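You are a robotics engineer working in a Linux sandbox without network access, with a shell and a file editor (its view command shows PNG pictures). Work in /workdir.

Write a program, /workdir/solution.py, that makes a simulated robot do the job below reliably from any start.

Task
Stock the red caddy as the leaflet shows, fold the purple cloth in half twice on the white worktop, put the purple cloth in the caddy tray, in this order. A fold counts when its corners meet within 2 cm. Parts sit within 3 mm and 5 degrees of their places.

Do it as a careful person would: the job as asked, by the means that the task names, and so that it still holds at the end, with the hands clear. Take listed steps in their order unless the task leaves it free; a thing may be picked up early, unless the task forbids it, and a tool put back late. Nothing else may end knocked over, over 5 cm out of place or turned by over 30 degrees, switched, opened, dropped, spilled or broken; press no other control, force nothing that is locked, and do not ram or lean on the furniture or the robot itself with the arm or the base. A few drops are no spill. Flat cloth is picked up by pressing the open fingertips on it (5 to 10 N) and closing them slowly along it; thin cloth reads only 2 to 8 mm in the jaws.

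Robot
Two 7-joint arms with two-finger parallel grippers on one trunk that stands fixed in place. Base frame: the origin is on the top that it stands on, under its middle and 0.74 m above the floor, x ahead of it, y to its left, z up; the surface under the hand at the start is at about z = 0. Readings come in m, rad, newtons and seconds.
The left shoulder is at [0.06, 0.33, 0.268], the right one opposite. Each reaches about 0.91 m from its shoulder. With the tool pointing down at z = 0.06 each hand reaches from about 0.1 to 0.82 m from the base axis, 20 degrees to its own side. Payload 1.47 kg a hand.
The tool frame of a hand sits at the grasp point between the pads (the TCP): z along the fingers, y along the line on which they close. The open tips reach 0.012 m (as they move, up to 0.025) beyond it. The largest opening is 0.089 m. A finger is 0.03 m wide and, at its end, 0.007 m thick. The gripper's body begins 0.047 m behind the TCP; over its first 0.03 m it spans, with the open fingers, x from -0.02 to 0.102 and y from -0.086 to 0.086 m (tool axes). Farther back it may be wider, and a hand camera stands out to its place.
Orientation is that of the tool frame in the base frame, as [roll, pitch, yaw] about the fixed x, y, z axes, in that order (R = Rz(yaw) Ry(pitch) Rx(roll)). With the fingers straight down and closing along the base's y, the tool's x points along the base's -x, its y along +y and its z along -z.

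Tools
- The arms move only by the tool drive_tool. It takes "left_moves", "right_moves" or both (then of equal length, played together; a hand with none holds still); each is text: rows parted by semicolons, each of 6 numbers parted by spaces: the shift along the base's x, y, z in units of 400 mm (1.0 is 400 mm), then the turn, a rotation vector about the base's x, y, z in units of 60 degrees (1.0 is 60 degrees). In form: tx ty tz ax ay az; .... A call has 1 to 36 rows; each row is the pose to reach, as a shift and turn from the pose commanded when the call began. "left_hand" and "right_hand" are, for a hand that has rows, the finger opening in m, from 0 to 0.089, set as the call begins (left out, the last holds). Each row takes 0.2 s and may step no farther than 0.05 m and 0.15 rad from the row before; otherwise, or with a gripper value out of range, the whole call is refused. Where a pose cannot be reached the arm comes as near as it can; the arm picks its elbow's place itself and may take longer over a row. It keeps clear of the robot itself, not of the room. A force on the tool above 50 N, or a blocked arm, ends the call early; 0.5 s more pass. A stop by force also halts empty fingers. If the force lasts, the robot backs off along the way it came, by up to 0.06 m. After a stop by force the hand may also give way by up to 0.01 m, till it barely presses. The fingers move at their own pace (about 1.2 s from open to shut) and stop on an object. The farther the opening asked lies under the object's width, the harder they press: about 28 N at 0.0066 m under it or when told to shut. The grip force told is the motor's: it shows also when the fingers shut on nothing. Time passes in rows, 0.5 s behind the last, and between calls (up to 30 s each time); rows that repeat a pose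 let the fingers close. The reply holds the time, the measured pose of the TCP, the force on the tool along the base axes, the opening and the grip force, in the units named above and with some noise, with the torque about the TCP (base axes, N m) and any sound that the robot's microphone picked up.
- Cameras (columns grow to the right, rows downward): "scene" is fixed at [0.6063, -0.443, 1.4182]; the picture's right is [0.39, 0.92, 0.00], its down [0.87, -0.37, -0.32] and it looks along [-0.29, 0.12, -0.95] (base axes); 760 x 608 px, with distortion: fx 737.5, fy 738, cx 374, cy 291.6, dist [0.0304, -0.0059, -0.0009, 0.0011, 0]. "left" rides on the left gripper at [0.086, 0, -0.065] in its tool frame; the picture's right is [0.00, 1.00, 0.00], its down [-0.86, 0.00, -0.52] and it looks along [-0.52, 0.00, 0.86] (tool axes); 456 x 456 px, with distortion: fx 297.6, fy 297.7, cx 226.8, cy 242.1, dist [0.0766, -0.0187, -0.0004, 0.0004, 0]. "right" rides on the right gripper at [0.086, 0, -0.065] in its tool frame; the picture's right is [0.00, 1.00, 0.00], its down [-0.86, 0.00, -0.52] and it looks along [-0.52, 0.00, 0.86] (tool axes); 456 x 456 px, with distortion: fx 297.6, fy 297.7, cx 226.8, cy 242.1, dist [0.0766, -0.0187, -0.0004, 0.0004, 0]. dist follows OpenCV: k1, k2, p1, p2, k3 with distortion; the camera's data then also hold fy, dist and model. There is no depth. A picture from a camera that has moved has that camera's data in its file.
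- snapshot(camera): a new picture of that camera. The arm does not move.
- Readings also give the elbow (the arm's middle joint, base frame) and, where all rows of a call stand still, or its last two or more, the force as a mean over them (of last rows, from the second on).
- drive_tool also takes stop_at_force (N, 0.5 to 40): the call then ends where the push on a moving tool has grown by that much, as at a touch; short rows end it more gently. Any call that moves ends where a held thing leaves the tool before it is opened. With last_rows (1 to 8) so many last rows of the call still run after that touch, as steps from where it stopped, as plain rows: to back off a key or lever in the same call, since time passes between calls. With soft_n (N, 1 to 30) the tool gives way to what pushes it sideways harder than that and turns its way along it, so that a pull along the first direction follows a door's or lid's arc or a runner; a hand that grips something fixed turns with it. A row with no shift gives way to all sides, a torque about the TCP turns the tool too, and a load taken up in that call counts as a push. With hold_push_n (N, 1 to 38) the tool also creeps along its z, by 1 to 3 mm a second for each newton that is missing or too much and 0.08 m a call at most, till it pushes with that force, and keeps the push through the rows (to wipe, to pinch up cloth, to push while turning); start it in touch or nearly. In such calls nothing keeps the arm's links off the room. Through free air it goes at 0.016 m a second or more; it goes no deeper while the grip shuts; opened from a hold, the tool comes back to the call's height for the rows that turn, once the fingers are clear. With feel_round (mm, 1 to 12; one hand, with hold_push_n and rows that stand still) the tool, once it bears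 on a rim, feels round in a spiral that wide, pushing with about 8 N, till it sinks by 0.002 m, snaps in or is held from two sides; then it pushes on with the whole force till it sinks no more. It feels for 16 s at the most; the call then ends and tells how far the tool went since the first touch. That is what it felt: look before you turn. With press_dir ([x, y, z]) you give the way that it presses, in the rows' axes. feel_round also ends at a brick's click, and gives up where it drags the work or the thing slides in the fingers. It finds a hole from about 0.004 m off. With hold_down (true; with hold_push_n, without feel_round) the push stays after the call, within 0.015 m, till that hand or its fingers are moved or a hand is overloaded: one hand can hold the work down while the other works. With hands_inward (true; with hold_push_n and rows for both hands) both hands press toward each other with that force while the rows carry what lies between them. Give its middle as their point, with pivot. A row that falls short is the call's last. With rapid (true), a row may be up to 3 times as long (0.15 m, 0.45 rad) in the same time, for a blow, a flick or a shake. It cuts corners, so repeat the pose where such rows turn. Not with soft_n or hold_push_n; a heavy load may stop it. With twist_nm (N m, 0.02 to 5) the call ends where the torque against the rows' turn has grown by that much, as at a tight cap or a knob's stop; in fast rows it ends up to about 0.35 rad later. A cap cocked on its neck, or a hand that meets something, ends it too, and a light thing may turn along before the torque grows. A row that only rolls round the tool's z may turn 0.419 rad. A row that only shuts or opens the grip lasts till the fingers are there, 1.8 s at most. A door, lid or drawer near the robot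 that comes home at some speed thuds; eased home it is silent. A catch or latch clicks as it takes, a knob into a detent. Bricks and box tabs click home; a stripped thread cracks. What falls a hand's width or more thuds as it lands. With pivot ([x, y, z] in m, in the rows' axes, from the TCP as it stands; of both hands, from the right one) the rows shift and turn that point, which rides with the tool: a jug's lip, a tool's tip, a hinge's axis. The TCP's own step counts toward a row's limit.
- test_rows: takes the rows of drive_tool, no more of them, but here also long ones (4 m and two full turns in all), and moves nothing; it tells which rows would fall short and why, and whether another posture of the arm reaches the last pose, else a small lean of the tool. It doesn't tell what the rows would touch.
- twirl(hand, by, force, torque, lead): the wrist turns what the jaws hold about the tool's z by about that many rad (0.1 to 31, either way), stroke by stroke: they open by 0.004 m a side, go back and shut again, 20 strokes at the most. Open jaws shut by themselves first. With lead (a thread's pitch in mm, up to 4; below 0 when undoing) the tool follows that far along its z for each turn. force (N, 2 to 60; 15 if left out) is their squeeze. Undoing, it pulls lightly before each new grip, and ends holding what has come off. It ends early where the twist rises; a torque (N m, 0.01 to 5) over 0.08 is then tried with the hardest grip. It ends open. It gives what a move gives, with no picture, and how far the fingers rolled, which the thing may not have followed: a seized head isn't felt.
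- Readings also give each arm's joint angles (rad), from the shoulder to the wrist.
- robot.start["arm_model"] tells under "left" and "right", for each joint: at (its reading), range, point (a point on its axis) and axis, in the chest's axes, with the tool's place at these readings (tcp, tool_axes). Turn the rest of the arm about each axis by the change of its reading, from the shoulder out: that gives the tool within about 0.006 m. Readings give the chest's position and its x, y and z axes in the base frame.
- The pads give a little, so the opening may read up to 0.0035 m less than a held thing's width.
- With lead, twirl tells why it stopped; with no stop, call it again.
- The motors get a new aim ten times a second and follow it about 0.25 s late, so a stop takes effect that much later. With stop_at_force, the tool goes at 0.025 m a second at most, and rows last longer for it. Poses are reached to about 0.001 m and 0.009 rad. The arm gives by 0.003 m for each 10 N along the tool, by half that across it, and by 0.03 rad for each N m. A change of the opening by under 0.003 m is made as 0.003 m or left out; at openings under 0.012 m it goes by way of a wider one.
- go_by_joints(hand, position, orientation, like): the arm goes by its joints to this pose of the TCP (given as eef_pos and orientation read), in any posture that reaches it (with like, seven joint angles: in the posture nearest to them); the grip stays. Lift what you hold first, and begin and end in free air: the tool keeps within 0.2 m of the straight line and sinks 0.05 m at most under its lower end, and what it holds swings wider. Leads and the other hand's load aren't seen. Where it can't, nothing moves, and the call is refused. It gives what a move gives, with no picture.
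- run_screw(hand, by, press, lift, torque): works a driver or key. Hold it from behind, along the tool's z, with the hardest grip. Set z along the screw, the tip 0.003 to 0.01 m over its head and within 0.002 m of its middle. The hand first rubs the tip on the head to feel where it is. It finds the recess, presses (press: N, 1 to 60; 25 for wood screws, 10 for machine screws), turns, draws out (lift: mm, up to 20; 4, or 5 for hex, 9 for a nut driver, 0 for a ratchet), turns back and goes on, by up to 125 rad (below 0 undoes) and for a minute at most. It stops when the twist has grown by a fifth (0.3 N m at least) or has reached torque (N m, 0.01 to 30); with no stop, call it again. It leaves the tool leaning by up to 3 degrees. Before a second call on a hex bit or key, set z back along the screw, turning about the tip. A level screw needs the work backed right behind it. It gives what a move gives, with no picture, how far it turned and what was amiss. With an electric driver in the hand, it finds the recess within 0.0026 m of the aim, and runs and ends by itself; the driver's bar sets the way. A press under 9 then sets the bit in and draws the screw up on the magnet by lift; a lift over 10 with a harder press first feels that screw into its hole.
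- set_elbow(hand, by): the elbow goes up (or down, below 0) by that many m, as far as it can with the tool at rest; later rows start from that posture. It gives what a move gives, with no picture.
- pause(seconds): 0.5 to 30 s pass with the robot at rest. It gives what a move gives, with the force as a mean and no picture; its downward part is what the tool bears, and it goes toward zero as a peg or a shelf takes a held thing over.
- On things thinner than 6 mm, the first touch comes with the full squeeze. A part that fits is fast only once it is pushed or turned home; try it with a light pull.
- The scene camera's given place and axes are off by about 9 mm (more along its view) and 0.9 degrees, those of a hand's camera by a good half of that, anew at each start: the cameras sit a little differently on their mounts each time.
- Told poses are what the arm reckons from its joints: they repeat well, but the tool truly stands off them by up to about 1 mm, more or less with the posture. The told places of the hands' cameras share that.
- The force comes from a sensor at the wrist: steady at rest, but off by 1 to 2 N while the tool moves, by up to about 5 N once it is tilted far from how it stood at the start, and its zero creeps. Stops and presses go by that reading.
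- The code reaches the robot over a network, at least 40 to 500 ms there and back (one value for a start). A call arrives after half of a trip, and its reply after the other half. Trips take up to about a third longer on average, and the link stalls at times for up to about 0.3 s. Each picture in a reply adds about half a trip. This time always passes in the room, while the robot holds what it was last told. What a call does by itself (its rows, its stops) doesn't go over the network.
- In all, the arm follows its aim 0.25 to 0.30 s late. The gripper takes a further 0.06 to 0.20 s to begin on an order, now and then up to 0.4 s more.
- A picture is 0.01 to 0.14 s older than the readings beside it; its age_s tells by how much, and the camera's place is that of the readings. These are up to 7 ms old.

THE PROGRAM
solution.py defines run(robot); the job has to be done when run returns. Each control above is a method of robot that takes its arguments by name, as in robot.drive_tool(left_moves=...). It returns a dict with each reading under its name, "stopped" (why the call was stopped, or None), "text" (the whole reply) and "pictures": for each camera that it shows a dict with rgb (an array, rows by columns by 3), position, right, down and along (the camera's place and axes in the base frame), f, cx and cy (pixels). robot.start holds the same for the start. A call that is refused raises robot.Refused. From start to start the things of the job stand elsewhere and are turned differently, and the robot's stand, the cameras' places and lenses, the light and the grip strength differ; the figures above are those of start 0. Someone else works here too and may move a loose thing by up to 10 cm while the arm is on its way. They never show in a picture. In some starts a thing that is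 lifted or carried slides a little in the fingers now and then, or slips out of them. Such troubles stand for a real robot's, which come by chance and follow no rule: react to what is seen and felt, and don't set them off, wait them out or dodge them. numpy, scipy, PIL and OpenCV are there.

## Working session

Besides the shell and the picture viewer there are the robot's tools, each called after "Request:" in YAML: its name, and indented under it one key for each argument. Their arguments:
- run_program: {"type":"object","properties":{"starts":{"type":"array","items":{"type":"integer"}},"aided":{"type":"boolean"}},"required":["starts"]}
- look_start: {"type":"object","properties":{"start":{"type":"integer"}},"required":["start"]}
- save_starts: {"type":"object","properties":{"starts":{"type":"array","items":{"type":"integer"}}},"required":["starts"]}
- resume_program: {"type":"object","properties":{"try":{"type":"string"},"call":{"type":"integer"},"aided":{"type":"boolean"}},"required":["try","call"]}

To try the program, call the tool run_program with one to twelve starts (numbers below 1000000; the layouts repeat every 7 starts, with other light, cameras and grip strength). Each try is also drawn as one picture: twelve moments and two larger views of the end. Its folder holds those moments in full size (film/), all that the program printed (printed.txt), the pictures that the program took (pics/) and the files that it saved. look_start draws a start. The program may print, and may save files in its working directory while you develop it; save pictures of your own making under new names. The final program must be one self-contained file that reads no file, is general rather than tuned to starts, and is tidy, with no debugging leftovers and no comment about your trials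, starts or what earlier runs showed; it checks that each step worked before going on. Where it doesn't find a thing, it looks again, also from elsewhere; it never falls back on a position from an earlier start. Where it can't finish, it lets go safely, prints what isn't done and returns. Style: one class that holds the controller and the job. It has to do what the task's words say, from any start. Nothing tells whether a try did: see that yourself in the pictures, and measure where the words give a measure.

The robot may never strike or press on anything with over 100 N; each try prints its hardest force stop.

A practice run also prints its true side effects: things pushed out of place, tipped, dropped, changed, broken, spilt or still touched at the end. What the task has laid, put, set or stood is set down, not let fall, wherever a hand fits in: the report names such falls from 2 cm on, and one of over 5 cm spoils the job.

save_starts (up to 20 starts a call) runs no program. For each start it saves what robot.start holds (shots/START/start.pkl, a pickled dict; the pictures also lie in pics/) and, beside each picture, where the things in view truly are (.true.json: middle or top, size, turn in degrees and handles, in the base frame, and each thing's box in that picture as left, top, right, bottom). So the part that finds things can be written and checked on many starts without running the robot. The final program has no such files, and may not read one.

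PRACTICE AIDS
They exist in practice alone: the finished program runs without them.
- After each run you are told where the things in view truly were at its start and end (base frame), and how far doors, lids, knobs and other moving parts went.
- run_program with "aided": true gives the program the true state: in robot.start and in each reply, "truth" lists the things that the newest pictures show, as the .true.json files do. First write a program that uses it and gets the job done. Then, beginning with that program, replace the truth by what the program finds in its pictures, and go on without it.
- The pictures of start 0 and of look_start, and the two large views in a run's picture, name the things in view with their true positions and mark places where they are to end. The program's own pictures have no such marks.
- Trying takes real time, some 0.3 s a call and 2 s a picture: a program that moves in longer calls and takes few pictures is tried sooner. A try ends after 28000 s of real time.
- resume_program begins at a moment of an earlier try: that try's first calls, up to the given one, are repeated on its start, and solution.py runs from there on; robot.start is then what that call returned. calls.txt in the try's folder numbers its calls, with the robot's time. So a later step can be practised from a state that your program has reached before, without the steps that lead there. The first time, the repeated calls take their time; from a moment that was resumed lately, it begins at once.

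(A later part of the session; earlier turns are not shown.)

```bash
cd /workdir; cat src/20_motion.py; cat dev/cl.py; cat mkc.sh mkf.sh mk.sh; cat dev/c13.py dev/f1.py
```

```text
class Job:
    """Drives the two arms through the whole job."""

    def __init__(self, robot):
        self.robot = robot
        self.state = robot.start
        self.arms = robot.start["arm_model"]
        self.chest = np.array(robot.start["chest position"], float)
        self.aim = {hand: self.pose(hand) for hand in HANDS}
        self.mount = {hand: np.zeros(6) for hand in HANDS}
        self.caddy = None
        self.white = {hand: np.full(3, 200.0) for hand in HANDS}
        self.loose = {}
        self.held = None
        self.tried = []
        self.heap = []
        self.stocked = []

    # ------------------------------------------------------------ the arms

    def pose(self, hand):
        return (np.array(self.state[hand + "_eef_pos"], float),
                Rotation.from_euler("xyz", self.state[hand + "_orientation"]).as_matrix())

    def opening(self, hand):
        return self.state[hand + "_width"]

    def base(self, hand):
        return at_height(self.chest + self.arms[hand]["point"][0], 0.0)

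    def around(self, hand, degrees, radius, z):
        return at_height(self.base(hand) + radius * heading(degrees), z)

    def chain(self, hand, angles):
        """The tool's pose and every joint's point and axis at these joint angles."""
        arm = self.arms[hand]
        axes, shift, points, lines = np.eye(3), np.zeros(3), [], []
        for point, axis, change in zip(arm["point"], unit(arm["axis"]), np.subtract(angles, arm["at"])):
            points.append(axes @ (self.chest + point) + shift)
            lines.append(axes @ axis)
            step = turn(lines[-1] * change)
            axes, shift = step @ axes, step @ (shift - points[-1]) + points[-1]
        return (axes @ (self.chest + arm["tcp"]) + shift, axes @ np.transpose(arm["tool_axes"]),
                np.array(points), np.array(lines))

    def posture(self, hand, position, axes):
        """Joint angles with the elbow up for a tool pose, and how far they miss it."""
        limits = np.array(self.arms[hand]["range"])
        sign = np.sign(self.arms[hand]["axis"][0][2])
        way = bearing(position - 0.247 * axes[:, 2] - self.base(hand))
        roll = wrap(way - yaw_of(axes))
        angles = np.array([np.radians(way) * sign, -0.3, 0.0, 2.0, 0.0, 1.4, np.radians(roll) * sign])
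        for _ in range(60):
            now, now_axes, points, lines = self.chain(hand, angles)
            miss = np.r_[position - now, 0.3 * turn_between(now_axes, axes), -0.3 * angles[2]]
            if np.linalg.norm(miss) < 3e-4:
                break
            slope = np.vstack([np.cross(lines, now - points).T, 0.3 * lines.T, 0.3 * np.eye(7)[2]])
            step = np.linalg.solve(slope.T @ slope + 1e-4 * np.eye(7), slope.T @ miss)
            angles = np.clip(angles + step * min(1.0, 0.5 / np.abs(step).max()), limits[:, 0], limits[:, 1])
        return angles, float(np.linalg.norm(miss))

    def rows_text(self, hand, poses):
        start, start_axes = self.aim[hand]
        rows, before = [], np.zeros(3)
        for position, axes in poses:
            vector = turn_between(start_axes, axes)
            before = min(vector, vector - 2 * np.pi * unit(vector), key=lambda v: np.linalg.norm(v - before))
            rows.append(" ".join(f"{v:.5f}" for v in np.r_[(position - start) / 0.4, before / np.radians(60)]))
        return "; ".join(rows)

    def reaches(self, hand, *poses):
        reply = self.robot.test_rows(**{hand + "_moves": self.rows_text(hand, poses)})
        return "short" not in reply["text"]

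    def drive(self, ways, step=0.045, jaws=None, rest=0, **options):
        """Takes each hand through its poses, together; returns why the motion was stopped, if it was."""
        rows = {hand: [self.aim[hand]] for hand in ways}
        for goals in zip(*ways.values()):
            legs = {}
            for hand, (position, axes) in zip(ways, goals):
                start, start_axes = rows[hand][-1]
                legs[hand] = (start, position - start, start_axes, turn_between(start_axes, axes))
            count = max(1, *(int(np.ceil(max(np.linalg.norm(shift) / step, np.linalg.norm(vector) / 0.14)))
                             for _, shift, _, vector in legs.values()))
            for hand, (start, shift, start_axes, vector) in legs.items():
                rows[hand] += [(start + shift * s, turn(vector * s) @ start_axes)
                               for s in np.arange(1, count + 1) / count]
        rows = {hand: poses[1:] + poses[-1:] * rest for hand, poses in rows.items()}
        for first in range(0, len(next(iter(rows.values()))), 36):
            call = {hand + "_moves": self.rows_text(hand, poses[first:first + 36]) for hand, poses in rows.items()}
            call.update({hand + "_hand": float(width) for hand, width in (jaws or {}).items()})
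            self.state = self.robot.drive_tool(**call, **options)
            astray = "out of reach" in self.state["text"] or self.state["stopped"]
            for hand, poses in rows.items():
                self.aim[hand] = poses[first:first + 36][-1]
                if astray or "hold_push_n" in options or not self.arrived(hand, self.aim[hand][0], 0.008):
                    self.aim[hand] = self.pose(hand)
            if astray:
                break
        return self.state["stopped"]

    def move(self, hand, *poses, jaws=None, **options):
        return self.drive({hand: poses}, jaws=None if jaws is None else {hand: jaws}, **options)

    def shift(self, hand, by, **options):
        return self.move(hand, (self.aim[hand][0] + by, self.aim[hand][1]), **options)

    def set_jaws(self, hand, width):
        return self.move(hand, self.aim[hand], jaws=width)

    def arrived(self, hand, position, within=0.004):
        return np.linalg.norm(self.pose(hand)[0] - position) < within

    def swing(self, hand, position, axes):
        """Goes by the joints, through free air, into the elbow-up posture for this pose."""
        like = self.posture(hand, position, axes)[0]
        try:
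            self.state = self.robot.go_by_joints(
                hand=hand, position=position.tolist(), like=like.tolist(),
                orientation=Rotation.from_matrix(axes).as_euler("xyz").tolist())
        except self.robot.Refused:
            return False
        there = not self.state["stopped"] and self.arrived(hand, position)
        self.aim[hand] = (position, axes) if there else self.pose(hand)
        return there

    def along(self, hand, line, axes, step):
        """Even poses along a line, seen from above, that come to `axes` without winding up the wrist."""
        start, start_axes = self.aim[hand]
        rolls = [wrap(yaw_of(a) - bearing(p - self.base(hand))) for p, a in ((start, start_axes), (line[-1], axes))]
        leans = [turn_between(tool(0), turn(-np.radians(yaw_of(a)) * UP) @ a) for a in (start_axes, axes)]
        covered = np.r_[0.0, np.cumsum(np.linalg.norm(np.diff(line[:, :2], axis=0), axis=1) + 1e-6)]
        count = int(max(covered[-1] / step, abs(rolls[1] - rolls[0]) / 7, np.linalg.norm(leans[1] - leans[0]) / 0.12))
        poses = []
        for s in np.arange(1, count + 1) / (count + 1):
            position = np.array([np.interp(s * covered[-1], covered, line[:, 0]),
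                                 np.interp(s * covered[-1], covered, line[:, 1]), np.interp(s, (0, 1), line[[0, -1], 2])])
            yaw = bearing(position - self.base(hand)) + np.interp(s, (0, 1), rolls)
            poses.append((position, turn(np.radians(yaw) * UP) @ turn(leans[0] + s * (leans[1] - leans[0])) @ tool(0)))
        return poses + [(line[-1], axes)]

    def park(self, hand):
        """Turns an arm straight out to its own side, where it is least in the other's way."""
        way = 90.0 if hand == "left" else -90.0
        return self.swing(hand, self.around(hand, way, 0.52, 0.32), tool(way))

    def look(self, hand):
        """A new picture from a hand's camera, with the camera's corrected place."""
        picture = self.robot.snapshot(camera=hand)["pictures"][hand]
        return view_of(picture, self.mount[hand], self.opening(hand), self.white[hand])

    def look_from(self, hand, eye, target, side):
        """A view from this place, or None if the arm can't get its camera there."""
        return self.look(hand) if self.swing(hand, *aimed(np.array(eye, float), target, side)) else None

def resumed(robot,n):
    spy=Spy(robot); j=Job(spy)
    for h in HANDS: j.white[h],j.mount[h],j.caddy=(np.array(x) for x in CALS[n][h])
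    j.stocked=list(PARTS); spy.extra=lambda:dict(mount=dict(j.mount),white=dict(j.white),caddy=j.caddy)
    return spy,j
def scene(spy,tag=''):
    spy.tag=tag; r=spy.snapshot(camera='scene'); return corners(spy,tag)
def corners(spy,tag=''):
    t=spy.truth['purple cloth']; c=np.array(t['own_corners'])
    print(f"[{spy.last['time_s']:.0f} s{spy.n-1}]",tag,np.round(c*1000).astype(int).tolist(),'open',t.get('lies_open'),'top',t.get('top_z')); return c
def hands(j):
    for h in HANDS: print('   ',h,j.pose(h)[0],'w',j.opening(h),'F',j.state[h+'_ft_force'],'q',np.round(j.state[h+'_joint angles'],2))
def pinch(j,hand,point,axes,opening=0.04,push=7):
    j.move(hand,tipped(point+UP*0.015,axes,opening),jaws=opening,rest=2)
    j.move(hand,tipped(point-UP*0.012,axes,opening),step=0.004,stop_at_force=4)
    j.move(hand,j.aim[hand],rest=2,hold_push_n=push)
    j.move(hand,j.aim[hand],jaws=0.0,rest=8,hold_push_n=push)
    print('pinch',hand,j.opening(hand),j.pose(hand)[0])
def path(j,pts,yl,yr,RL,RR,**k):
    return j.drive({'left':[tipped([x,yl,z],RL) for x,z in pts],'right':[tipped([x,yr,z],RR) for x,z in pts]},**k)
def overview(j,spy,tag):
    j.park('left'); j.swing('right',np.array([0.30,-0.24,0.27]),tool(0,-8)); spy.tag=tag; v=j.look('right'); corners(spy,tag); return v
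def lay_forward(j,spy,yl,yr,RL,RR,x0=0.16,x1=0.40,hang=0.28):
    path(j,[(x0,hang+0.05),(x0,hang-0.01)],yl,yr,RL,RR,rest=3); corners(spy,'touch')
    path(j,[((x0+x1)/2,0.11),(x1,0.012)],yl,yr,RL,RR,step=0.02,rest=2)
def release(j,hs=HANDS,w=0.04,up=0.1):
    j.drive({h:[j.aim[h]] for h in hs},jaws={h:w for h in hs})
    j.drive({h:[(j.aim[h][0]+UP*up,j.aim[h][1])] for h in hs},step=0.025)
def taut(j,limit=3.0,step=0.008,most=30):
    for k in range(most):
        d=unit(j.aim['left'][0]-j.aim['right'][0])
        f=(np.array(j.state['right_ft_force'])-j.state['left_ft_force'])@d/2
        if f>limit: break
        j.drive({'left':[(j.aim['left'][0]+d*step/2,j.aim['left'][1])],'right':[(j.aim['right'][0]-d*step/2,j.aim['right'][1])]},rest=2)
    print('taut',np.linalg.norm(j.pose('left')[0]-j.pose('right')[0]),f)
def tip_near(j,hand,at,side,h=0.16):
    """look from straight above at the tip nearest to `at`"""
    R=tool(side); p=at_height(at+0.015*heading(side),h)-R@CAMERA_AT
    if np.linalg.norm(p-j.aim[hand][0])<0.15 and np.linalg.norm(turn_between(R,j.aim[hand][1]))<1.2: j.move(hand,(p,R),jaws=0.06,rest=1)
    else: j.swing(hand,p,R)
    v=j.look(hand); pl=cloth_plan([v]); ts=tips_of(pl)
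    return min(ts,key=lambda t:np.linalg.norm(t.at-at))
def pinch2(j,hand,point,axes,opening=0.04,push=7,slow=False):
    j.move(hand,tipped(point+UP*0.012,axes,opening),jaws=opening,rest=1)
    j.move(hand,tipped(point-UP*0.012,axes,opening),step=0.005,stop_at_force=4)
    j.move(hand,j.aim[hand],rest=2,hold_push_n=push)
    if slow:
        for w in np.arange(opening-0.008,0.011,-0.008): j.move(hand,j.aim[hand],jaws=w,rest=1,hold_push_n=push)
    j.move(hand,j.aim[hand],jaws=0.0,rest=5,hold_push_n=push)
    return j.opening(hand)
def pinch_both(j,spots,opening=0.04,push=7):
    """spots: {hand:(point,axes)}"""
    j.drive({h:[tipped(p+UP*0.012,R,opening)] for h,(p,R) in spots.items()},jaws={h:opening for h in spots},rest=1)
    for h,(p,R) in spots.items():
        j.move(h,tipped(p-UP*0.012,R,opening),step=0.005,stop_at_force=4)
        j.move(h,j.aim[h],rest=2,hold_push_n=push)
        j.move(h,j.aim[h],jaws=0.0,rest=5,hold_push_n=push)
        print('pinch',h,j.opening(h),j.pose(h)[0]-p)
def gaps(c):
    d=cdist(c,c)*1000; return ' '.join('%d%d:%.0f'%(a,b,d[a,b]) for a in range(4) for b in range(a+1,4))
def pairpath(j,pts,off,RL,RR,**k):
    off=np.array(off)
    return j.drive({'left':[tipped(np.array(p)+off,RL) for p in pts],'right':[tipped(np.array(p)-off,RR) for p in pts]},**k)
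def ctrace(j,spy):
    spy.extra=lambda:dict(mount=dict(j.mount),white=dict(j.white),caddy=j.caddy)
    trace(j,spy,['take_tip','stretch','lay_out','lay_alone','spread','flatten','fold_first','fold_second','stow','put_down'])
    vc=j.view_cloth
    def vc2():
        spy.tag='view'; pl=vc(); q,s=quadrangle(pl)
        if 'purple cloth' in spy.truth: c=corners(spy,'view'); print('    ',gaps(c))
        print('     quad',np.round(q[:,:2]*1000).astype(int).tolist(),np.round(np.linalg.norm(q-np.roll(q,1,0),axis=1)*1000),'stray %.4f'%s); return pl
    j.view_cloth=vc2
    pi=j.pinch
    def pi2(h,p,y,o=0.04):
        r=pi(h,p,y,o); print('     pinch',h,np.round(p,4),'yaw %.0f'%y,o,'w',j.opening(h),j.pose(h)[0]); return r
    j.pinch=pi2
    bt=j.best_tip
    def bt2(pl,hs):
        h,t=bt(pl,hs); c=np.array(spy.truth['purple cloth']['own_corners']) if 'purple cloth' in spy.truth else np.zeros((4,3)); d=np.linalg.norm((c-t.at)[:,:2],axis=1)
        print('     tip',h,t.at[:2],'@%.0f'%bearing(t.out),(t.shares*100).astype(int),'corner %d at %.0f mm'%(d.argmin(),d.min()*1000)); return h,t
    j.best_tip=bt2
def lview(j,spy,tag):
    j.swing('left',np.array([0.3,-0.2,0.27]),tool(0,-8)); j.set_jaws('left',0.089); spy.tag=tag; v=j.look('left'); print('   ',gaps(corners(spy,tag))); return v
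#!/bin/bash
cd /workdir; ./mk.sh src/00_head.py src/10_vision.py $(ls src/15_*.py 2>/dev/null) src/20_motion.py src/30_stock.py $(ls src/40_*.py 2>/dev/null) dev/model.py dev/cals.py dev/dbg.py dev/cl.py "$@"; python3 -c "import solution"
#!/bin/bash
cd /workdir; ./mk.sh src/*.py dev/model.py dev/cals.py dev/dbg.py dev/cl.py "$@"; python3 -c "import solution"
#!/bin/bash
cat "$@" > /workdir/solution.py
def run(robot):
    spy,j=resumed(robot,27); spy.limit=1100
    ctrace(j,spy)
    def stop(): hands(j); raise TimeoutError('first trouble')
    j.put_down=stop
    try: j.fold_and_stow()
    except (Trouble,TimeoutError) as e: print('GAVE UP',e)
    print('real',time.time()-spy.t0)
def run(robot):
    spy=Spy(robot); j=Job(spy); spy.limit=1700
    ctrace(j,spy)
    st=j.stock
    def st2(): st(); print('STOCKED',spy.last['time_s'],'real',time.time()-spy.t0,{h:[np.round(j.white[h],1).tolist(),np.round(j.mount[h],5).tolist(),np.round(j.caddy,5).tolist()] for h in HANDS})
    j.stock=st2
    try: j.run()
    except TimeoutError as e: print('GAVE UP',e)
    print('real',time.time()-spy.t0)
```

```bash
cd /workdir; cat dev/dbg.py; cat dev/cals.py | cut -c1-200; cat dev/cg.sh dev/pics.py dev/crop.py; ls runs | tail -20; sed -n 195,230p runs/043_start52/calls.txt | cut -c1-200
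```

```text
import pickle, time
np.set_printoptions(precision=4, suppress=True, linewidth=170)
class Spy:
    """wraps the robot: saves every picture with the state, logs stops"""
    def __init__(s,robot,verbose=False):
        s._r=robot; s.Refused=robot.Refused; s.start=dict(robot.start); s.start.setdefault('arm_model',MODEL); s.last=s.start; s.n=0; s.tag=''; s.truth={}; s.verbose=verbose; s.t0=time.time(); s.limit=1e9
        s.note(s.start)
    def note(s,r):
        for t in r.get('truth') or []: s.truth[t['name']]=t
    def __getattr__(s,name):
        f=getattr(s._r,name)
        def call(**kw):
            if time.time()-s.t0>s.limit: raise TimeoutError('dev limit')
            try: r=f(**kw)
            except s.Refused as x:
                print('  REFUSED',name,str(x)[:150]); raise
            if name=='snapshot':
                s.note(r); c=kw['camera']; d=dict(r['pictures'][c]); d['truth']=r.get('truth'); d['tag']=s.tag; d['hand']=c
                d['state']={k:v for k,v in s.last.items() if k not in('pictures','text','truth','arm_model')}
                d['extra']=s.extra() if 'extra' in s.__dict__ else None
                pickle.dump(d,open(f's{s.n:03d}_{c}.pkl','wb')); s.n+=1
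            elif name!='test_rows':
                s.last=r
                far='out of reach' in r['text']
                if far or (r['stopped'] and 'stop_at_force' not in kw) or s.verbose:
                    for h in HANDS:
                        if h+'_moves' in kw or kw.get('hand')==h: print(f"  [{r['time_s']:.1f}] {s.tag} {name} {h} {np.array(r[h+'_eef_pos'])} w {r[h+'_width']} F {r[h+'_ft_force']} q {np.round(r[h+'_joint angles'],2)} {'SHORT' if far else ''} {r['stopped'] or ''}")
                if far and s.verbose is not None: print('     ',[l[:300] for l in r['text'].split('\n') if 'reach' in l])
                for l in r['text'].split('\n'):
                    if any(k in l.lower() for k in('sound','thud','heard','microphone')): print(f"  [{r['time_s']:.1f}] SOUND",l[:200])
            return r
        return call
import builtins
_logf=[None]
def print(*a,**k):
    if _logf[0] is None: _logf[0]=open('log.txt','w')
    builtins.print(*a,**k,file=_logf[0]); _logf[0].flush()
def brief(v):
    if isinstance(v,SimpleNamespace): return getattr(v,'name','view')
    if isinstance(v,np.ndarray): return str(np.round(v,4)).replace('\n','') if v.shape!=(3,3) else 'yaw%.0f/z%s'%(bearing(np.cross(v[:,1],-UP)),np.round(v[:,2],2)) if v.size<10 else 'arr'
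    if isinstance(v,(tuple,list)): return '('+', '.join(brief(x) for x in v)+')' if len(v)<6 else '[%d]'%len(v)
    if isinstance(v,float): return '%.4f'%v
    return str(v)[:60]
def trace(j,spy,names):
    spy.extra=lambda:dict(mount=dict(j.mount),white=dict(j.white),caddy=j.caddy)
    for n in names:
        def mk(n,f):
            def g(*a,**k):
                old=spy.tag; spy.tag=n
                try: r=f(*a,**k)
                except Trouble as e:
                    print(f"[{spy.last['time_s']:.0f}] {n} TROUBLE {str(e)[:90]}"); raise
                finally: spy.tag=old
                print(f"[{spy.last['time_s']:.0f} s{spy.n-1}] {n}",' '.join(brief(x) for x in a if isinstance(x,(SimpleNamespace,str)))[:30],'->',brief(r) if not(isinstance(r,np.ndarray) and r.size>12) else 'arr')
                if n=='survey': print('   ',{k:brief(v) for k,v in j.loose.items()})
                return r
            return g
        setattr(j,n,mk(n,getattr(j,n)))
CALS={26: {'left': [[192.0, 183.0, 167.0], [-0.00109, -0.001, -0.00296, -0.00464, 0.00785, 0.00036], [0.10752, 0.0952, 0.27396]], 'right': [[203.0, 193.0, 176.0], [0.00067, 0.00099, 0.01311, -0.00116,

CALS[47]={'left': [[204.0, 192.0, 178.0], [0.00046, -0.00024, 0.00357, -0.00042, 0.00959, 0.00418], [0.10628, 0.09578, -0.09476]], 'right': [[240.0, 220.0, 197.0], [0.00571, 0.00014, -0.00631, 0.00068

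CALS[48]={'left': [[213.5, 201.0, 178.0], [-0.00347, 0.00044, -0.00102, 0.00511, 0.00759, 0.00853], [0.10782, 0.09366, -0.0344]], 'right': [[193.0, 182.0, 165.0], [-0.00654, -0.00507, 0.00131, -0.0021

CALS[49]={'left': [[198.0, 181.0, 158.0], [-0.00207, -0.00253, 0.00451, -0.00157, 0.00169, -0.00592], [0.10785, 0.09475, 0.00827]], 'right': [[184.0, 171.0, 151.0], [-0.00083, -0.00021, 0.00892, -0.00

CALS[50]={'left': [[191.0, 177.0, 157.0], [-0.00257, 0.0017, -0.00239, 0.00291, -0.00361, 0.00404], [0.10746, 0.09441, 0.0043]], 'right': [[196.0, 181.0, 162.0], [-0.00312, -0.00023, -0.00386, -0.0108

CALS[51]={'left': [[219.0, 207.0, 187.0], [-0.00012, 4e-05, 0.00147, 0.00165, 0.00139, 0.00625], [0.10807, 0.09529, -0.28682]], 'right': [[218.0, 210.0, 191.0], [-0.00196, -0.00301, 0.00531, -0.00205,

CALS[52]={'left': [[208.0, 200.0, 179.0], [-0.00557, -0.00077, -0.00121, 0.00489, 0.00181, 0.00191], [0.10745, 0.09427, -0.04278]], 'right': [[206.5, 196.0, 178.0], [-0.00351, -0.00175, 0.013, -0.0110
#!/bin/bash
for d in "$@"; do echo "== $d"; grep -v -e "take_tip .* -> " -e "-> None" -e "^     quad" $d/log.txt | sed -e 's/STOCKED \(.*\) {.left.*/STOCKED \1/' -e 's/F \[.*q \[[^]]*\]//' -e 's/\(w [0-9.]*\) \[.*/\1/' | cut -c1-${W:-130} | head -${N:-40}; done
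import sys,glob,pickle,numpy as np,cv2
# usage: pics.py cols scale run:idx run:idx ...
cols=int(sys.argv[1]); sc=float(sys.argv[2]); ims=[]
for a in sys.argv[3:]:
    if a.endswith(('.png','.jpg')): im=cv2.imread(a); lab=a[-18:]
    else:
        r,i=a.split(':'); f=glob.glob('/workdir/runs/%s/s%03d_*.pkl'%(r,int(i)))[0]; p=pickle.load(open(f,'rb')); im=np.ascontiguousarray(np.array(p['rgb'])[...,::-1]); lab='%s %s %s'%(r[-7:],i,p['tag'])
    im=cv2.resize(im,None,fx=sc*456/im.shape[0],fy=sc*456/im.shape[0],interpolation=cv2.INTER_AREA); cv2.putText(im,lab,(3,12),0,0.4,(0,255,255),1); ims.append(im)
h=max(i.shape[0] for i in ims); w=max(i.shape[1] for i in ims); o=np.zeros((h*((len(ims)-1)//cols+1),w*cols,3),np.uint8)
for k,i in enumerate(ims): o[k//cols*h:k//cols*h+i.shape[0],k%cols*w:k%cols*w+i.shape[1]]=i
cv2.imwrite('/workdir/v/a.png',o)
import sys,glob,pickle,numpy as np,cv2
# crop.py cols x0 y0 x1 y1 scale run:i...
cols=int(sys.argv[1]); x0,y0,x1,y1=map(int,sys.argv[2:6]); sc=float(sys.argv[6]); ims=[]
for a in sys.argv[7:]:
    r,i=a.split(':'); p=pickle.load(open(glob.glob('/workdir/runs/%s/s%03d_*.pkl'%(r,int(i)))[0],'rb')); im=np.ascontiguousarray(np.array(p['rgb'])[y0:y1,x0:x1,::-1])
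    im=cv2.convertScaleAbs(cv2.resize(im,None,fx=sc,fy=sc,interpolation=cv2.INTER_CUBIC),alpha=1.3); cv2.putText(im,'%s %s'%(i,p['tag']),(3,12),0,0.45,(0,255,255),1); ims.append(im)
h,w=ims[0].shape[:2]; o=np.zeros((h*((len(ims)-1)//cols+1),w*cols,3),np.uint8)
for k,i in enumerate(ims): o[k//cols*h:k//cols*h+h,k%cols*w:k%cols*w+w]=i
cv2.imwrite('/workdir/v/a.png',o)
029_start27
030_start27
031_start27
032_start27
033_start27
034_start27
035_start27
036_start27
037_start27
038_start27
039_start27
040_start27
041_start27
042_start27
043_start47
043_start48
043_start49
043_start50
043_start51
043_start52
195 390.5 s drive_tool
196 395.4 s drive_tool
197 397.0 s drive_tool
198 398.5 s drive_tool
199 399.6 s drive_tool
200 403.4 s go_by_joints
201 404.8 s drive_tool
202 406.7 s go_by_joints
203 406.9 s snapshot
204 407.9 s drive_tool
205 412.2 s go_by_joints
206 414.9 s drive_tool
207 416.4 s drive_tool
208 417.7 s drive_tool
209 420.6 s drive_tool
210 421.4 s drive_tool
211 424.4 s go_by_joints
212 427.1 s drive_tool
213 428.6 s drive_tool
214 429.9 s drive_tool
215 432.9 s drive_tool
216 436.0 s drive_tool
217 438.1 s drive_tool
218 444.7 s drive_tool
219 446.2 s drive_tool
220 447.7 s drive_tool
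221 448.9 s drive_tool
222 451.7 s go_by_joints
223 453.2 s drive_tool
224 457.1 s go_by_joints
225 457.3 s snapshot
226 458.4 s drive_tool
227 461.5 s go_by_joints
228 463.1 s drive_tool
229 466.0 s go_by_joints
230 468.1 s drive_tool
```

```bash
cd /workdir; cat src/30_stock.py
```

```text
    # ------------------------------------------------------------ the caddy

    def search_caddy(self, hand):
        """Looks from one place after another till the caddy shows; returns that view."""
        for eye, side in (((0.42, 0.08, 0.36), -15), ((0.40, -0.12, 0.40), -30), ((0.42, 0.22, 0.40), 15),
                          ((0.45, 0.0, 0.50), 0)):
            view = self.look_from(hand, eye, at_height(eye - 0.2 * heading(side), 0.0), side)
            if view is None:
                continue
            self.white[hand] = self.white[hand] * white_of(view)
            view = self.look(hand)
            place = rough_caddy(view)
            if place is not None:
                self.caddy = place
                return view
        raise Trouble("the caddy was not found")

    def calibrate(self, hand):
        """Finds the caddy, and from its rims seen from several sides how the hand's camera truly sits."""
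        for height in (0.24, 0.28, 0.21):
            self.mount[hand] = np.zeros(6)
            views = [self.search_caddy(hand)]
            row = on_caddy(self.caddy, 0.0, 0.0, RIM_Z)
            for across_row, along_row, lower in ((0.18, 0.14, 0.0), (0.11, 0.0, 0.03), (0.12, -0.16, 0.0)):
                eye = on_caddy(self.caddy, across_row, along_row, height - lower)
                views.append(self.look_from(hand, eye, row, bearing(eye - row)))
            fit = fit_caddy([view for view in views if view is not None], self.caddy, PARTS)
            self.shift(hand, UP * (0.28 - self.aim[hand][0][2]))
            if fit is not None and fit[2] < 0.4:
                self.mount[hand], self.caddy = fit[:2]
                return
        raise Trouble("the caddy's sockets could not be measured")

    def refind_caddy(self, part=None):
        """Finds the caddy anew from over its tray, whatever stands in it or is held."""
        eye = on_caddy(self.caddy, 0.2, 0.0, 0.33)
        self.glide(*aimed(eye, on_caddy(self.caddy, 0.06, 0.0, 0.0), self.caddy[2]), part, within=0.05)
        view = self.look("right")
        place, score = match_rims(view, self.caddy, PARTS, 0.004)
        if score < 0.3:
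            place = rough_caddy(view)
            if place is None:
                raise Trouble("the caddy is not where it was")
            place = match_rims(view, place, PARTS, 0.02)[0]
        refitted = refit_caddy(view, place, PARTS, self.hidden_in(view, part))
        self.caddy = place if refitted is None else refitted

    def hidden_in(self, view, part):
        """The pixels that the stocked parts and the held one hide."""
        position, axes = self.pose("right")
        hidden = np.zeros_like(view.free)
        for other in self.stocked:
            hidden |= covered_by(view, above_rim(other), at_height(self.seat(other), RIM_Z), UP)
        if part is not None:
            hidden |= covered_by(view, part, position + axes @ self.held[0], axes @ self.held[1])
        return hidden

    def seat(self, part):
        return on_caddy(self.caddy, 0.0, part.seat, FLOOR_Z)

    def in_caddy(self, places, out):
        """Whether places lie over the caddy, no farther than `out` from its row toward the tray."""
        across_row, along_row, _ = np.transpose((places - at_height(self.caddy, 0.0)) @ tool(self.caddy[2]))
        return (across_row > -TRAY[0]) & (across_row < out) & (np.abs(along_row) < TRAY[3])

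    def obstacles(self, but=None):
        """Posts for the parts, wherever they are, and for the caddy's walls and its row."""
        posts = [BRACKET]
        for part in PARTS:
            if part in self.stocked:
                posts += posts_of(part, self.seat(part))
            elif part is not but and part.name in self.loose:
                posts += posts_of(part, *self.loose[part.name])
        along, out = np.arange(TRAY[2], TRAY[3] + 0.004, 0.007), np.arange(-TRAY[0], TRAY[1], 0.007)
        walls = [(x, y) for x in (-TRAY[0], 0.0, TRAY[0] - 0.002, TRAY[1] + 0.002) for y in along]
        walls += [(x, y) for x in out for y in (TRAY[2] - 0.002, TRAY[3] + 0.002)]
        return posts + [(*on_caddy(self.caddy, x, y, 0.0)[:2], 0.003, RIM_Z) for x, y in walls]

    # ------------------------------------------------------------ finding the parts

    def survey(self, wide):
        """Looks over the worktop from several sides and notes where the loose parts are."""
        places = [(-20, 0.40), (-45, 0.40), (-70, 0.40), (-95, 0.40)]
        if wide:
            places = [(68, 0.66), (52, 0.55), (35, 0.45), (8, 0.40)] + places
        self.shift("right", UP * max(0.25 - self.aim["right"][0][2], 0.0), jaws=JAWS_OPEN)
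        views = [self.look("right") for way, radius in places
                 if self.swing("right", self.around("right", way, radius, 0.3), tool(way))]
        grid = plan_grid(WORKTOP[0], WORKTOP[1] if wide else (WORKTOP[1][0], -0.1), 0.004, 0.0).reshape(-1, 3)
        for x, y, radius, _ in TALL:
            grid = grid[np.hypot(grid[:, 0] - x, grid[:, 1] - y) > radius + 0.01]
        on_row = grid[self.in_caddy(grid, TRAY[0])] + UP * RIM_Z
        coarse = plan_grid(*WORKTOP, 0.015, 0.015).reshape(-1, 3)
        purple, shown = (sum(pick(view.free & mask, project(view, coarse)) for view, mask in zip(views, masks))
                         for masks in ([view.masks["purple"] for view in views], [True] * len(views)))
        self.heap = [(x, y, 0.012, HEAP_Z) for x, y, _ in coarse[purple > 0.5 * shown]]
        self.loose = {}
        for part in sorted(PARTS, key=lambda p: p.paint[0][0] == "white"):
            if part in self.stocked:
                pose = (self.seat(part), UP)
            else:
                *pose, score = best_pose(views, part, *standing_poses(np.vstack([grid, on_row])))
                if wide and score < 0.5:
                    *lying, lying_score = best_pose(views, part, *lying_poses(part, grid[::2], (0.002, 0.022), 15))
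                    pose, score = (lying, lying_score) if lying_score > score else (pose, score)
                if score < 0.25:
                    continue
                self.loose[part.name] = tuple(pose)
            for view in views:
                view.free &= ~(covered_by(view, part, *pose) & ~view.masks["white"])

    def refresh(self, view, wanted):
        """Checks the standing parts against a new view; returns whether the wanted one was seen."""
        seen = False
        for part in PARTS:
            foot, axis = self.loose.get(part.name, (None, None))
            if foot is None or axis[2] < 0.98 or not paint_share(view, part, foot[None], axis[None])[1][0]:
                continue
            for spread in (0.012, 0.125):
                places = plan_grid(foot[:2] - spread, foot[:2] + spread, 0.002, foot[2]).reshape(-1, 3)
                found, _, score = best_pose([view], part, *standing_poses(places))
                if score > 0.45:
                    found = fit_part([view], part, lambda v: (found + np.r_[v, 0.0], UP), np.full(2, 0.01))[0]
                    self.loose[part.name] = (found, UP)
                    seen |= part is wanted
                    break
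        return seen

    def measure_lying(self, part):
        """Looks at a fallen part from close by and from several sides; returns its foot and axis."""
        foot, axis = self.loose[part.name]
        middle = foot + axis * height_of(part) / 2
        out = middle - self.base("right")
        ahead = np.interp(np.hypot(*out[:2]), (0.12, 0.3), (0.22, 0.12))
        views = []
        for side in bearing(out) + np.array([-45, -10, 30, -75, -105, 60, -130]):
            if len(views) < 3:
                views += filter(None, [self.look_from("right", middle + ahead * heading(side) + UP * 0.27, middle, side)])
        if len(views) < 2:
            raise Trouble(f"the hand can't get a look at the fallen {part.name}")
        places = plan_grid(middle[:2] - 0.045, middle[:2] + 0.045, 0.004, 0.0).reshape(-1, 3)
        foot, axis, _ = best_pose(views, part, *lying_poses(part, places, np.arange(0.002, 0.045, 0.007), 10))
        floor = FLOOR_Z * self.in_caddy(middle, TRAY[1])
        *pose, score = max((fit_lying(views, part, end, way, floor)
                            for end, way in ((foot, axis), (foot + axis * height_of(part), -axis))), key=lambda f: f[2])
        if score < 0.45:
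            raise Trouble(f"the fallen {part.name} is not where it was")
        self.loose[part.name] = tuple(pose)
        return pose

    def measure_held(self, part, view):
        """Corrects the held part's foot and axis in the tool frame by a view."""
        if self.opening("right") < part.grip * 0.55:
            raise Trouble(f"the {part.name} slipped out of the hand")
        position, axes = self.pose("right")
        foot, axis = self.held
        pads = float((UP * 0.008 - foot) @ axis)
        slide, tilt, aside = (g.reshape(-1, 1) for g in np.meshgrid(
            np.arange(-0.004, 0.02, 0.0007), np.radians(np.arange(-5, 5.1, 0.5)), (-0.0008, 0.0, 0.0008)))
        sideways = np.cross((0, 1, 0), axis)
        tilted = unit(axis + tilt * sideways)
        feet = foot + pads * axis - (pads + slide) * tilted + aside * sideways
        foot, axis, _ = best_pose([view], part, position + feet @ axes.T, tilted @ axes.T)
        foot, axis, share = fit_part([view], part, bent(foot, axis, pads),
                                     np.array([0.0005, 0.0005, 0.001, 0.01, 0.01]), reaches=(3, 2))
        if share > 0.4:
            self.held = (foot - position) @ axes, axis @ axes

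    # ------------------------------------------------------------ handling the parts

    def route(self, goal):
        """A line for the right hand that keeps off its column, the worktop's edges and the parts that stand about."""
        start = self.aim["right"][0]
        if np.hypot(*(goal - start)[:2]) < 0.1:
            return np.array([start, goal])
        grid = plan_grid(*WORKTOP, 0.01, 0.0)
        cost = 1 + 30000 * nearness(np.linalg.norm(grid - self.base("right"), axis=2), 0.205)
        cost += 80 * nearness(np.minimum(grid[..., :2] - WORKTOP[0], WORKTOP[1] - grid[..., :2]).min(2), 0.2)
        for x, y, _, _ in TALL:
            cost += 300 * nearness(np.linalg.norm(grid - (x, y, 0), axis=2), 0.15)
        for foot in [foot for foot, _ in self.loose.values()] + [self.seat(part) for part in self.stocked]:
            cost += 60 * nearness(np.linalg.norm((grid - foot)[..., :2], axis=2), 0.12)
        cost += 30 * nearness(np.linalg.norm(grid - on_caddy(self.caddy, 0.0, TRAY[2], 0.0), axis=2), 0.14)
        return cheapest_way(grid, cost, start, goal)

    def glide(self, position, axes, part=None, jaws=None, within=0.004):
        """Takes the right hand to a pose: up, across no higher than needed, and down; slowly if it holds a part."""
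        points = hand_points(jaws or self.opening("right"))[::3]
        if part is not None:
            points = np.vstack([points, part_points(part, *self.held)])
        step = 0.035 if part is None else 0.016
        poses = [self.aim["right"]] + self.along("right", self.route(position), axes, step)
        posts = np.array(self.obstacles() + self.heap)
        heights = []
        for at, turned in poses:
            spread = points @ turned.T
            over = cdist(posts[:, :2], (at + spread)[:, :2]) < posts[:, 2:3] + 0.022
            heights.append(np.max(over * posts[:, 3:] - spread[:, 2]) + (0.035 if part is None else 0.02))
        heights = np.maximum(ndimage.maximum_filter1d(heights, 3), [at[2] for at, _ in poses])
        heights = np.max(heights - 0.02 * np.abs(np.subtract.outer(*[np.arange(len(poses))] * 2)), axis=1)
        path = [(at_height(at, z), turned) for (at, turned), z in zip(poses, heights)]
        if self.move("right", *path, (position, axes), step=step + 0.011, jaws=jaws, rest=1):
            raise Trouble(self.state["stopped"])
        if not self.arrived("right", position, within):
            raise Trouble("the right hand could not get to its place")

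    def best_grasp(self, options, opening, part):
        """Of (cost, position, axes) options, the cheapest that the arm reaches, with room for the fingers to close."""
        points = np.vstack([hand_points(opening), hand_points(min(opening, part.grip))])
        posts = [post for post in self.obstacles(but=part) + TALL if np.hypot(*(options[0][1][:2] - post[:2])) < 0.22]
        ranked = []
        for cost, position, axes in options:
            roll = wrap(bearing(position - self.base("right")) - yaw_of(axes))
            room = clearance(points @ axes.T + position, posts)
            cost += sum(nearness(np.linalg.norm(position - p) + 0.05 * np.linalg.norm(axes - a), 0.05) for p, a in self.tried)
            if room > 0.0015 and abs(roll) < 168:
                ranked.append((cost + abs(roll) / 900 - min(room, 0.012) / 0.02, position, axes))
        line = self.route(at_height(options[0][1], max(options[0][1][2] + 0.06, 0.2)))
        for _, position, axes in sorted(ranked, key=lambda option: option[0])[:16]:
            if self.reaches("right", *self.along("right", line, axes, 0.035)[::-4][::-1], (position, axes), (line[-1], axes)):
                self.tried.append((position, axes))
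                return position, axes
        return None

    def take(self, part, position, axes):
        """Lowers the open hand round a part and closes on it."""
        if self.move("right", (position, axes), step=0.01, stop_at_force=4, rest=1):
            raise Trouble(f"the hand met something on its way down to the {part.name}")
        self.set_jaws("right", 0.0)
        if not part.grip * 0.75 < self.opening("right") < part.grip + 0.002:
            raise Trouble(f"the {part.name} was not between the fingers")
        foot, axis = self.loose.pop(part.name)
        self.held = (foot - position) @ axes * (1, 0, 1), unit(axis @ axes * (1, 0, 1))

    def pick_standing(self, part):
        """Takes a standing part by its top."""
        opening = min(part.grip + 0.024, JAWS_OPEN)
        for _ in range(4):
            foot = self.loose[part.name][0]
            pads = foot + UP * (height_of(part) - part.depth - 0.008)
            out = foot - self.base("right")
            least = np.interp(np.hypot(*out[:2]), (0.11, 0.14, 0.2, 0.21), (20, 14, 7, 0))
            options = []
            for lean in (least, least + 8, least + 16):
                for roll in range(-150, 151, 15) if lean == 0 else range(-30, 31, 15):
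                    axes = tool(bearing(out) + roll, lean)
                    options.append((lean / 30 + abs(roll) / 600, pads - 0.008 * axes[:, 2], axes))
            grasp = self.best_grasp(options, opening, part)
            if grasp is None:
                raise Trouble(f"there is no room to take the {part.name}")
            position, axes = grasp
            above = at_height(position, foot[2] + height_of(part) + 0.045)
            self.glide(above + unit(out) * least / 700, axes, jaws=opening)
            if not self.refresh(self.look("right"), part):
                raise Trouble(f"the {part.name} is not where it was")
            moved = self.loose[part.name][0] - foot
            if np.linalg.norm(moved) < 0.008:
                self.move("right", (above + moved - UP * 0.01, axes))
                return self.take(part, position + moved, axes)
        raise Trouble(f"the {part.name} does not stay put")

    def carried_to(self, foot, axes, axis=UP):
        """The tool pose, turned as little as may be from `axes`, that has the held part at `foot` along `axis`."""
        way = np.cross(axes @ self.held[1], axis)
        axes = turn(unit(way) * np.arctan2(np.linalg.norm(way), axes @ self.held[1] @ axis)) @ axes
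        return foot - axes @ self.held[0], axes

    def let_go(self, part, gap, away):
        self.held = None
        self.set_jaws("right", min(part.grip + gap, JAWS_OPEN))
        self.shift("right", away, step=0.025)

    def set_in_tray(self, part):
        """Sets the held part down in the middle of the tray by touch: upright if the grasp allows, else on its side."""
        foot = on_caddy(self.caddy, 0.135, -0.02, FLOOR_Z)
        way = bearing(foot - self.base("right"))
        axes, axis = tool(way - 15, 30 * self.held[0][0] / height_of(part)), UP
        if self.held[1][2] > -0.5:
            camera_at_top = self.held[1][0] > 0
            axes, axis = tool(way - 145 * camera_at_top), heading(way + (-145 if camera_at_top else 180))
            foot = on_caddy(self.caddy, 0.16, 0.02, FLOOR_Z + part.grip / 2) - axis * height_of(part) / 2
        position, axes = self.carried_to(foot, axes, axis)
        self.glide(position + UP * 0.04, axes, part)
        self.measure_held(part, self.look("right"))
        position, axes = self.carried_to(foot, axes, axis)
        self.move("right", (position + UP * 0.03, axes), (position - UP * 0.012, axes), step=0.004, stop_at_force=2)
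        self.let_go(part, 0.03, -0.05 * axes[:, 2] + UP * 0.03)
        self.loose[part.name] = (foot, axis)

    def pick_lying(self, part, ways):
        """Takes a fallen part in an early one of these ways (height up it, yaw from its axis, lean, roll) that fits."""
        foot, axis = self.loose[part.name]
        for opening in (part.grip + 0.018, part.grip + 0.008):
            options = []
            for height, yaw, lean, roll in ways:
                axes = turn(axis * np.radians(roll)) @ tool(bearing(axis) + yaw, lean)
                lowest = (hand_points(part.grip) @ axes.T)[:, 2].min()
                depth = min(part.grip / 2 - 0.003, 0.014 + abs(lean) / 4000 + abs(roll) / 2000) + 0.012 * abs(axis[2])
                options.append((len(options) / 60,
                                foot + axis * height - axes[:, 2] * (depth + lowest) / axes[2, 2], axes))
            grasp = self.best_grasp(options, opening, part)
            if grasp is not None:
                self.glide(grasp[0] + UP * (part.grip + 0.015), grasp[1], jaws=opening)
                self.take(part, *grasp)
                return True
        return False

    def roll_free(self, part):
        """Rolls a fallen part away from what it lies against, with the shut fingers on its back."""
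        foot, axis = self.loose[part.name]
        posts, side = self.obstacles(but=part) + TALL, heading(bearing(axis) + 90)
        side = max(side, -side, key=lambda s: clearance(part_points(part, foot + 0.03 * s, axis), posts))
        top = foot + axis * height_of(part) * 0.45 + UP * (part.grip / 2 + tip_reach(0.0))
        options = [(abs(ahead), top + ahead * side, tool(bearing(side) + yaw))
                   for yaw in (0, 180) for ahead in (-0.005, 0.0, 0.005, 0.008)]
        grasp = self.best_grasp(options, 0.0, part)
        if grasp is None:
            raise Trouble(f"there is no room to get at the fallen {part.name}")
        self.glide(grasp[0] + UP * 0.02, grasp[1], jaws=0.0)
        self.shift("right", -UP * 0.028, step=0.002, stop_at_force=2)
        stroke = 2 * (0.013 - (grasp[0] - top) @ side)
        self.shift("right", np.zeros(3), hold_push_n=4, rest=3)
        self.shift("right", side * stroke, step=0.002, hold_push_n=4, rest=4)
        self.shift("right", UP * 0.02, step=0.004)
        self.loose[part.name] = (foot + side * stroke / 2, axis)

    def stand_up(self, part):
        """Stands a fallen part up in the tray; where it lies awkwardly, it is first laid there the right way round."""
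        length = height_of(part)
        for _ in range(5):
            foot, axis = self.measure_lying(part)
            hard = max(foot[2], foot[2] + axis[2] * length) < FLOOR_Z + part.grip / 2 + 0.003
            if hard and self.pick_lying(part, [(length * 0.76, 180, lean, 0) for lean in (-45, -38)]):
                return self.set_in_tray(part)
            if self.pick_lying(part, [(length * share, yaw, lean, roll)
                                      for lean, roll in ((0, 0), (0, 12), (0, -12), (20, 0), (-20, 0), (0, 24), (0, -24))
                                      for share in (0.5, 0.65, 0.35, 0.78) for yaw in (180, 0)]):
                self.set_in_tray(part)
            else:
                self.roll_free(part)
            self.shift("right", UP * max(0.22 - self.aim["right"][0][2], 0.0), jaws=JAWS_OPEN)
        raise Trouble(f"the fallen {part.name} could not be stood up")

    def socket_pose(self, part):
        """The tool pose that seats the held part, or holds it a few millimetres short where the hand needs that."""
        options = []
        for yaw in range(-180, 180, 6):
            position, axes = self.carried_to(self.seat(part), tool(yaw))
            options += [(short / 0.015, position + UP * short, axes) for short in (0.0, 0.005, 0.01)]
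        return self.best_grasp(options, part.grip + 0.008, part)

    def insert(self, part, position, axes):
        """Measures part and socket from beside the socket, then lowers the part into it."""
        short = round((position + axes @ self.held[0])[2] - FLOOR_Z, 4)
        refound = False
        for attempt in range(4):
            beside = self.carried_to(on_caddy(self.caddy, 0.065, part.seat, RIM_Z + 0.025), axes)
            if np.linalg.norm(beside[0] - self.aim["right"][0]) < 0.08:
                self.move("right", beside, step=0.016, rest=1)
            else:
                self.glide(*beside, part)
            view = self.look("right")
            self.measure_held(part, view)
            position, axes = self.pose("right")
            place = refit_caddy(view, self.caddy, PARTS, self.hidden_in(view, part))
            if place is not None:
                self.caddy = place
            elif not refound:
                refound = True
                self.refind_caddy(part)
                continue
            drift = self.aim["right"][0] - position, turn_between(axes, self.aim["right"][1])
            position, axes = self.carried_to(self.seat(part), axes)
            position, axes = position + drift[0], turn(drift[1]) @ axes
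            over = position + UP * (RIM_Z - FLOOR_Z + 0.012)
            if self.move("right", (over + UP * 0.008, axes), (over, axes), step=0.016, rest=1) \
                    or not self.arrived("right", over):
                raise Trouble(f"the {part.name} did not get over its socket")
            self.move("right", (position + UP * (short or -0.003), axes), step=0.005, stop_at_force=3, rest=1)
            if self.opening("right") < part.grip * 0.55:
                raise Trouble(f"the {part.name} slipped out of the hand")
            if attempt and (self.pose("right")[0] - position)[2] > 0.02:
                self.move("right", self.aim["right"], hold_push_n=8, feel_round=3, press_dir=[0, 0, -1], rest=2)
                self.move("right", (at_height(self.aim["right"][0], position[2] + short), axes),
                          step=0.005, stop_at_force=3)
            if (self.pose("right")[0] - position)[2] < 0.016:
                self.let_go(part, 0.012, UP * max(0.185 - position[2], 0.06))
                return self.shift("right", 0.1 * heading(self.caddy[2] - 30))
            self.shift("right", UP * 0.02)
        raise Trouble(f"the {part.name} does not go into its socket")

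    def is_seated(self, part):
        """Whether the part shows in its socket, seen from over the tray."""
        places = np.vstack([self.seat(part) + plan_grid((-0.003, -0.003), (0.0035, 0.0035), 0.001, rise).reshape(-1, 3)
                            for rise in RIM_Z - FLOOR_Z + np.arange(0.0, 0.045, 0.002)])
        for along_row in min(part.seat, 0.03) + np.array([0.0, -0.05]):
            eye = on_caddy(self.caddy, 0.19, along_row, 0.28)
            self.glide(*aimed(eye, self.seat(part) + UP * 0.02, bearing(eye - self.seat(part))), jaws=JAWS_OPEN, within=0.05)
            foot, _, score = best_pose([self.look("right")], above_rim(part), *standing_poses(places))
            if score > 0.4 and foot[2] < RIM_Z + 0.009:
                return True
        return False

    def stock_part(self, part):
        if part.name not in self.loose:
            raise Trouble(f"the {part.name} was not found")
        if self.loose[part.name][1][2] < 0.98:
            self.stand_up(part)
        self.pick_standing(part)
        target = self.socket_pose(part)
        if target is None:
            self.set_in_tray(part)
            self.pick_standing(part)
            target = self.socket_pose(part)
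        if target is None:
            raise Trouble(f"the hand has no room at the {part.name}'s socket")
        self.insert(part, *target)
        if not self.is_seated(part):
            raise Trouble(f"the {part.name} does not show in its socket")

    def free_hand(self, part):
        """After a mishap: sets down what the right hand still holds, and opens it."""
        self.shift("right", np.zeros(3), rest=4)
        if self.held is not None and self.opening("right") > part.grip * 0.55:
            try:
                self.set_in_tray(part)
            except Trouble:
                self.shift("right", -UP * 0.2 * (self.opening("right") > part.grip * 0.55), step=0.005, stop_at_force=2)
        self.let_go(part, 0.03, UP * 0.06)
        self.shift("right", UP * max(0.22 - self.aim["right"][0][2], 0.0))
        self.swing("right", self.around("right", 35, 0.4, 0.27), tool(35))

    def stock(self):
        self.survey(wide=False)
        for part in PARTS:
            self.tried = []
            for attempt in range(9):
                try:
                    if attempt:
                        self.free_hand(part)
                        if self.is_seated(part):
                            break
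                        self.survey(wide=True)
                    self.stock_part(part)
                    break
                except Trouble as trouble:
                    print(f"Trying again: {trouble}")
            else:
                raise Trouble(f"the {part.name} could not be stocked")
            self.loose.pop(part.name, None)
            self.stocked.append(part)
```

```bash
cd /workdir; grep -n -A22 "STOCKED" runs/043_start52/log.txt | cut -c1-190 | head -45; ls runs/043_start52 | head -80 | tr '\n' ' '
```

```text
1:STOCKED 239.1 real 245.46249127388 {'left': [[208.0, 200.0, 179.0], [-0.00557, -0.00077, -0.00121, 0.00489, 0.00181, 0.00191], [0.10745, 0.09427, -0.04278]], 'right': [[206.5, 196.0, 178.0
2-[246 s29] view [[198, -319, 1], [143, -220, 1], [334, -243, 1], [223, -389, 2]] open 0.28 top 0.061
3-     01:113 02:156 03:74 12:192 13:187 23:183
4-     quad [[156, -312], [304, -416], [329, -192], [122, -202]] [115. 180. 225. 207.] stray 0.0250
5-     tip left [ 0.334 -0.241] @-55 [33 22 29] corner 2 at 2 mm
6-     pinch left [ 0.3433 -0.237   0.    ] yaw -9 0.03 w 0.0021 [ 0.3451 -0.237   0.0249]
7-[270 s30] take_tip left -> 0.0000
8-[277 s31] view [[193, -316, 1], [143, -234, 1], [333, -122, 47], [335, -392, 2]] open 0.41 top 0.059
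9-     01:96 02:244 03:161 12:225 13:249 23:274
10-     quad [[123, -216], [162, -316], [371, -413], [338, -100]] [245. 107. 230. 315.] stray 0.0252
11-     tip right [ 0.334 -0.391] @-64 [34 28 26] corner 3 at 1 mm
12-     pinch right [ 0.3249 -0.3742  0.    ] yaw -63 0.04 w 0.0021 [ 0.3259 -0.3744  0.0262]
13-[291 s32] take_tip right -> 0.0000
14-[299 s32] stretch  -> 0.2857
15-[309 s34] lay_out  -> True
16-[312 s34] spread view -> None
17-[320 s35] view [[188, -402, 1], [179, -94, 1], [406, -84, -71], [419, -385, -86]] open 0.76 top 0.01
18-     01:308 02:392 03:247 12:238 13:387 23:302
19-     quad [[175, -87], [187, -399], [416, -388], [413, -80]] [238. 312. 229. 307.] stray 0.0059
20-[355 s35] flatten  -> None
21-     pinch right [ 0.3445 -0.3783  0.    ] yaw -88 0.04 w 0.0025 [ 0.346  -0.3784  0.0261]
22-     pinch left [ 0.3333 -0.0957  0.    ] yaw 92 0.04 w 0.0025 [ 0.335  -0.0975  0.0264]
23-[398 s35] fold_first  -> None
calls.txt film film.png log.txt pics printed.txt s000_left.pkl s001_left.pkl s002_left.pkl s003_left.pkl s004_left.pkl s005_right.pkl s006_right.pkl s007_right.pkl s008_right.pkl s009_right.pkl s010_right.pkl s011_right.pkl s012_right.pkl s013_right.pkl s014_right.pkl s015_right.pkl s016_right.pkl s017_right.pkl s018_right.pkl s019_right.pkl s020_right.pkl s021_right.pkl s022_right.pkl s023_right.pkl s024_right.pkl s025_right.pkl s026_right.pkl s027_right.pkl s028_right.pkl s029_right.pkl s030_left.pkl s031_right.pkl s032_right.pkl s033_left.pkl s034_right.pkl s035_right.pkl s036_right.pkl s037_right.pkl s038_left.pkl s039_right.pkl s040_right.pkl s041_left.pkl s042_right.pkl s043_right.pkl s044_right.pkl s045_right.pkl s046_right.pkl s047_left.pkl s048_right.pkl s049_right.pkl s050_left.pkl s051_right.pkl s052_right.pkl s053_right.pkl s054_left.pkl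 s055_right.pkl s056_right.pkl s057_left.pkl s058_right.pkl s059_right.pkl s060_left.pkl s061_right.pkl s062_right.pkl solution.py 
```

```bash
cd /workdir; sed -n 24,36p runs/043_start52/log.txt | cut -c1-170; python3 dev/pics.py 3 1.0 043_start52:35 043_start52:36 043_start52:37
```

```text
[407 s36] view [[393, -392, 1], [398, -81, 4], [399, -79, 6], [395, -389, 2]] open 0.5 top 0.01
     01:311 02:313 03:4 12:3 13:308 23:310
     quad [[238, -388], [395, -391], [400, -78], [243, -73]] [315. 157. 312. 158.] stray 0.0035
     pinch right [ 0.2533 -0.236   0.    ] yaw 179 0.04 w 0.0084 [ 0.2552 -0.235   0.0267]
     pinch left [ 0.3848 -0.2393  0.    ] yaw -1 0.04 w 0.0104 [ 0.386  -0.2407  0.0282]
[448 s36] fold_second  -> None
[457 s37] view [[265, -285, 2], [273, -193, 1], [373, -230, 3], [380, -221, 1]] open 0.32 top 0.026
     01:92 02:121 03:132 12:107 13:111 23:12
     quad [[138, -306], [380, -213], [386, -73], [236, -69]] [257. 260. 140. 150.] stray 0.0416
     tip left [ 0.385 -0.074] @44 [34 28 26] corner 3 at 147 mm
     pinch left [ 0.3712 -0.0875  0.    ] yaw 42 0.04 w 0.0032 [ 0.3724 -0.0895  0.0272]
[480 s38] take_tip left -> 0.0000
[486 s39] view [[265, -281, 1], [277, -191, 1], [379, -219, 6], [387, -190, 6]] open 0.28 top 0.063
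```

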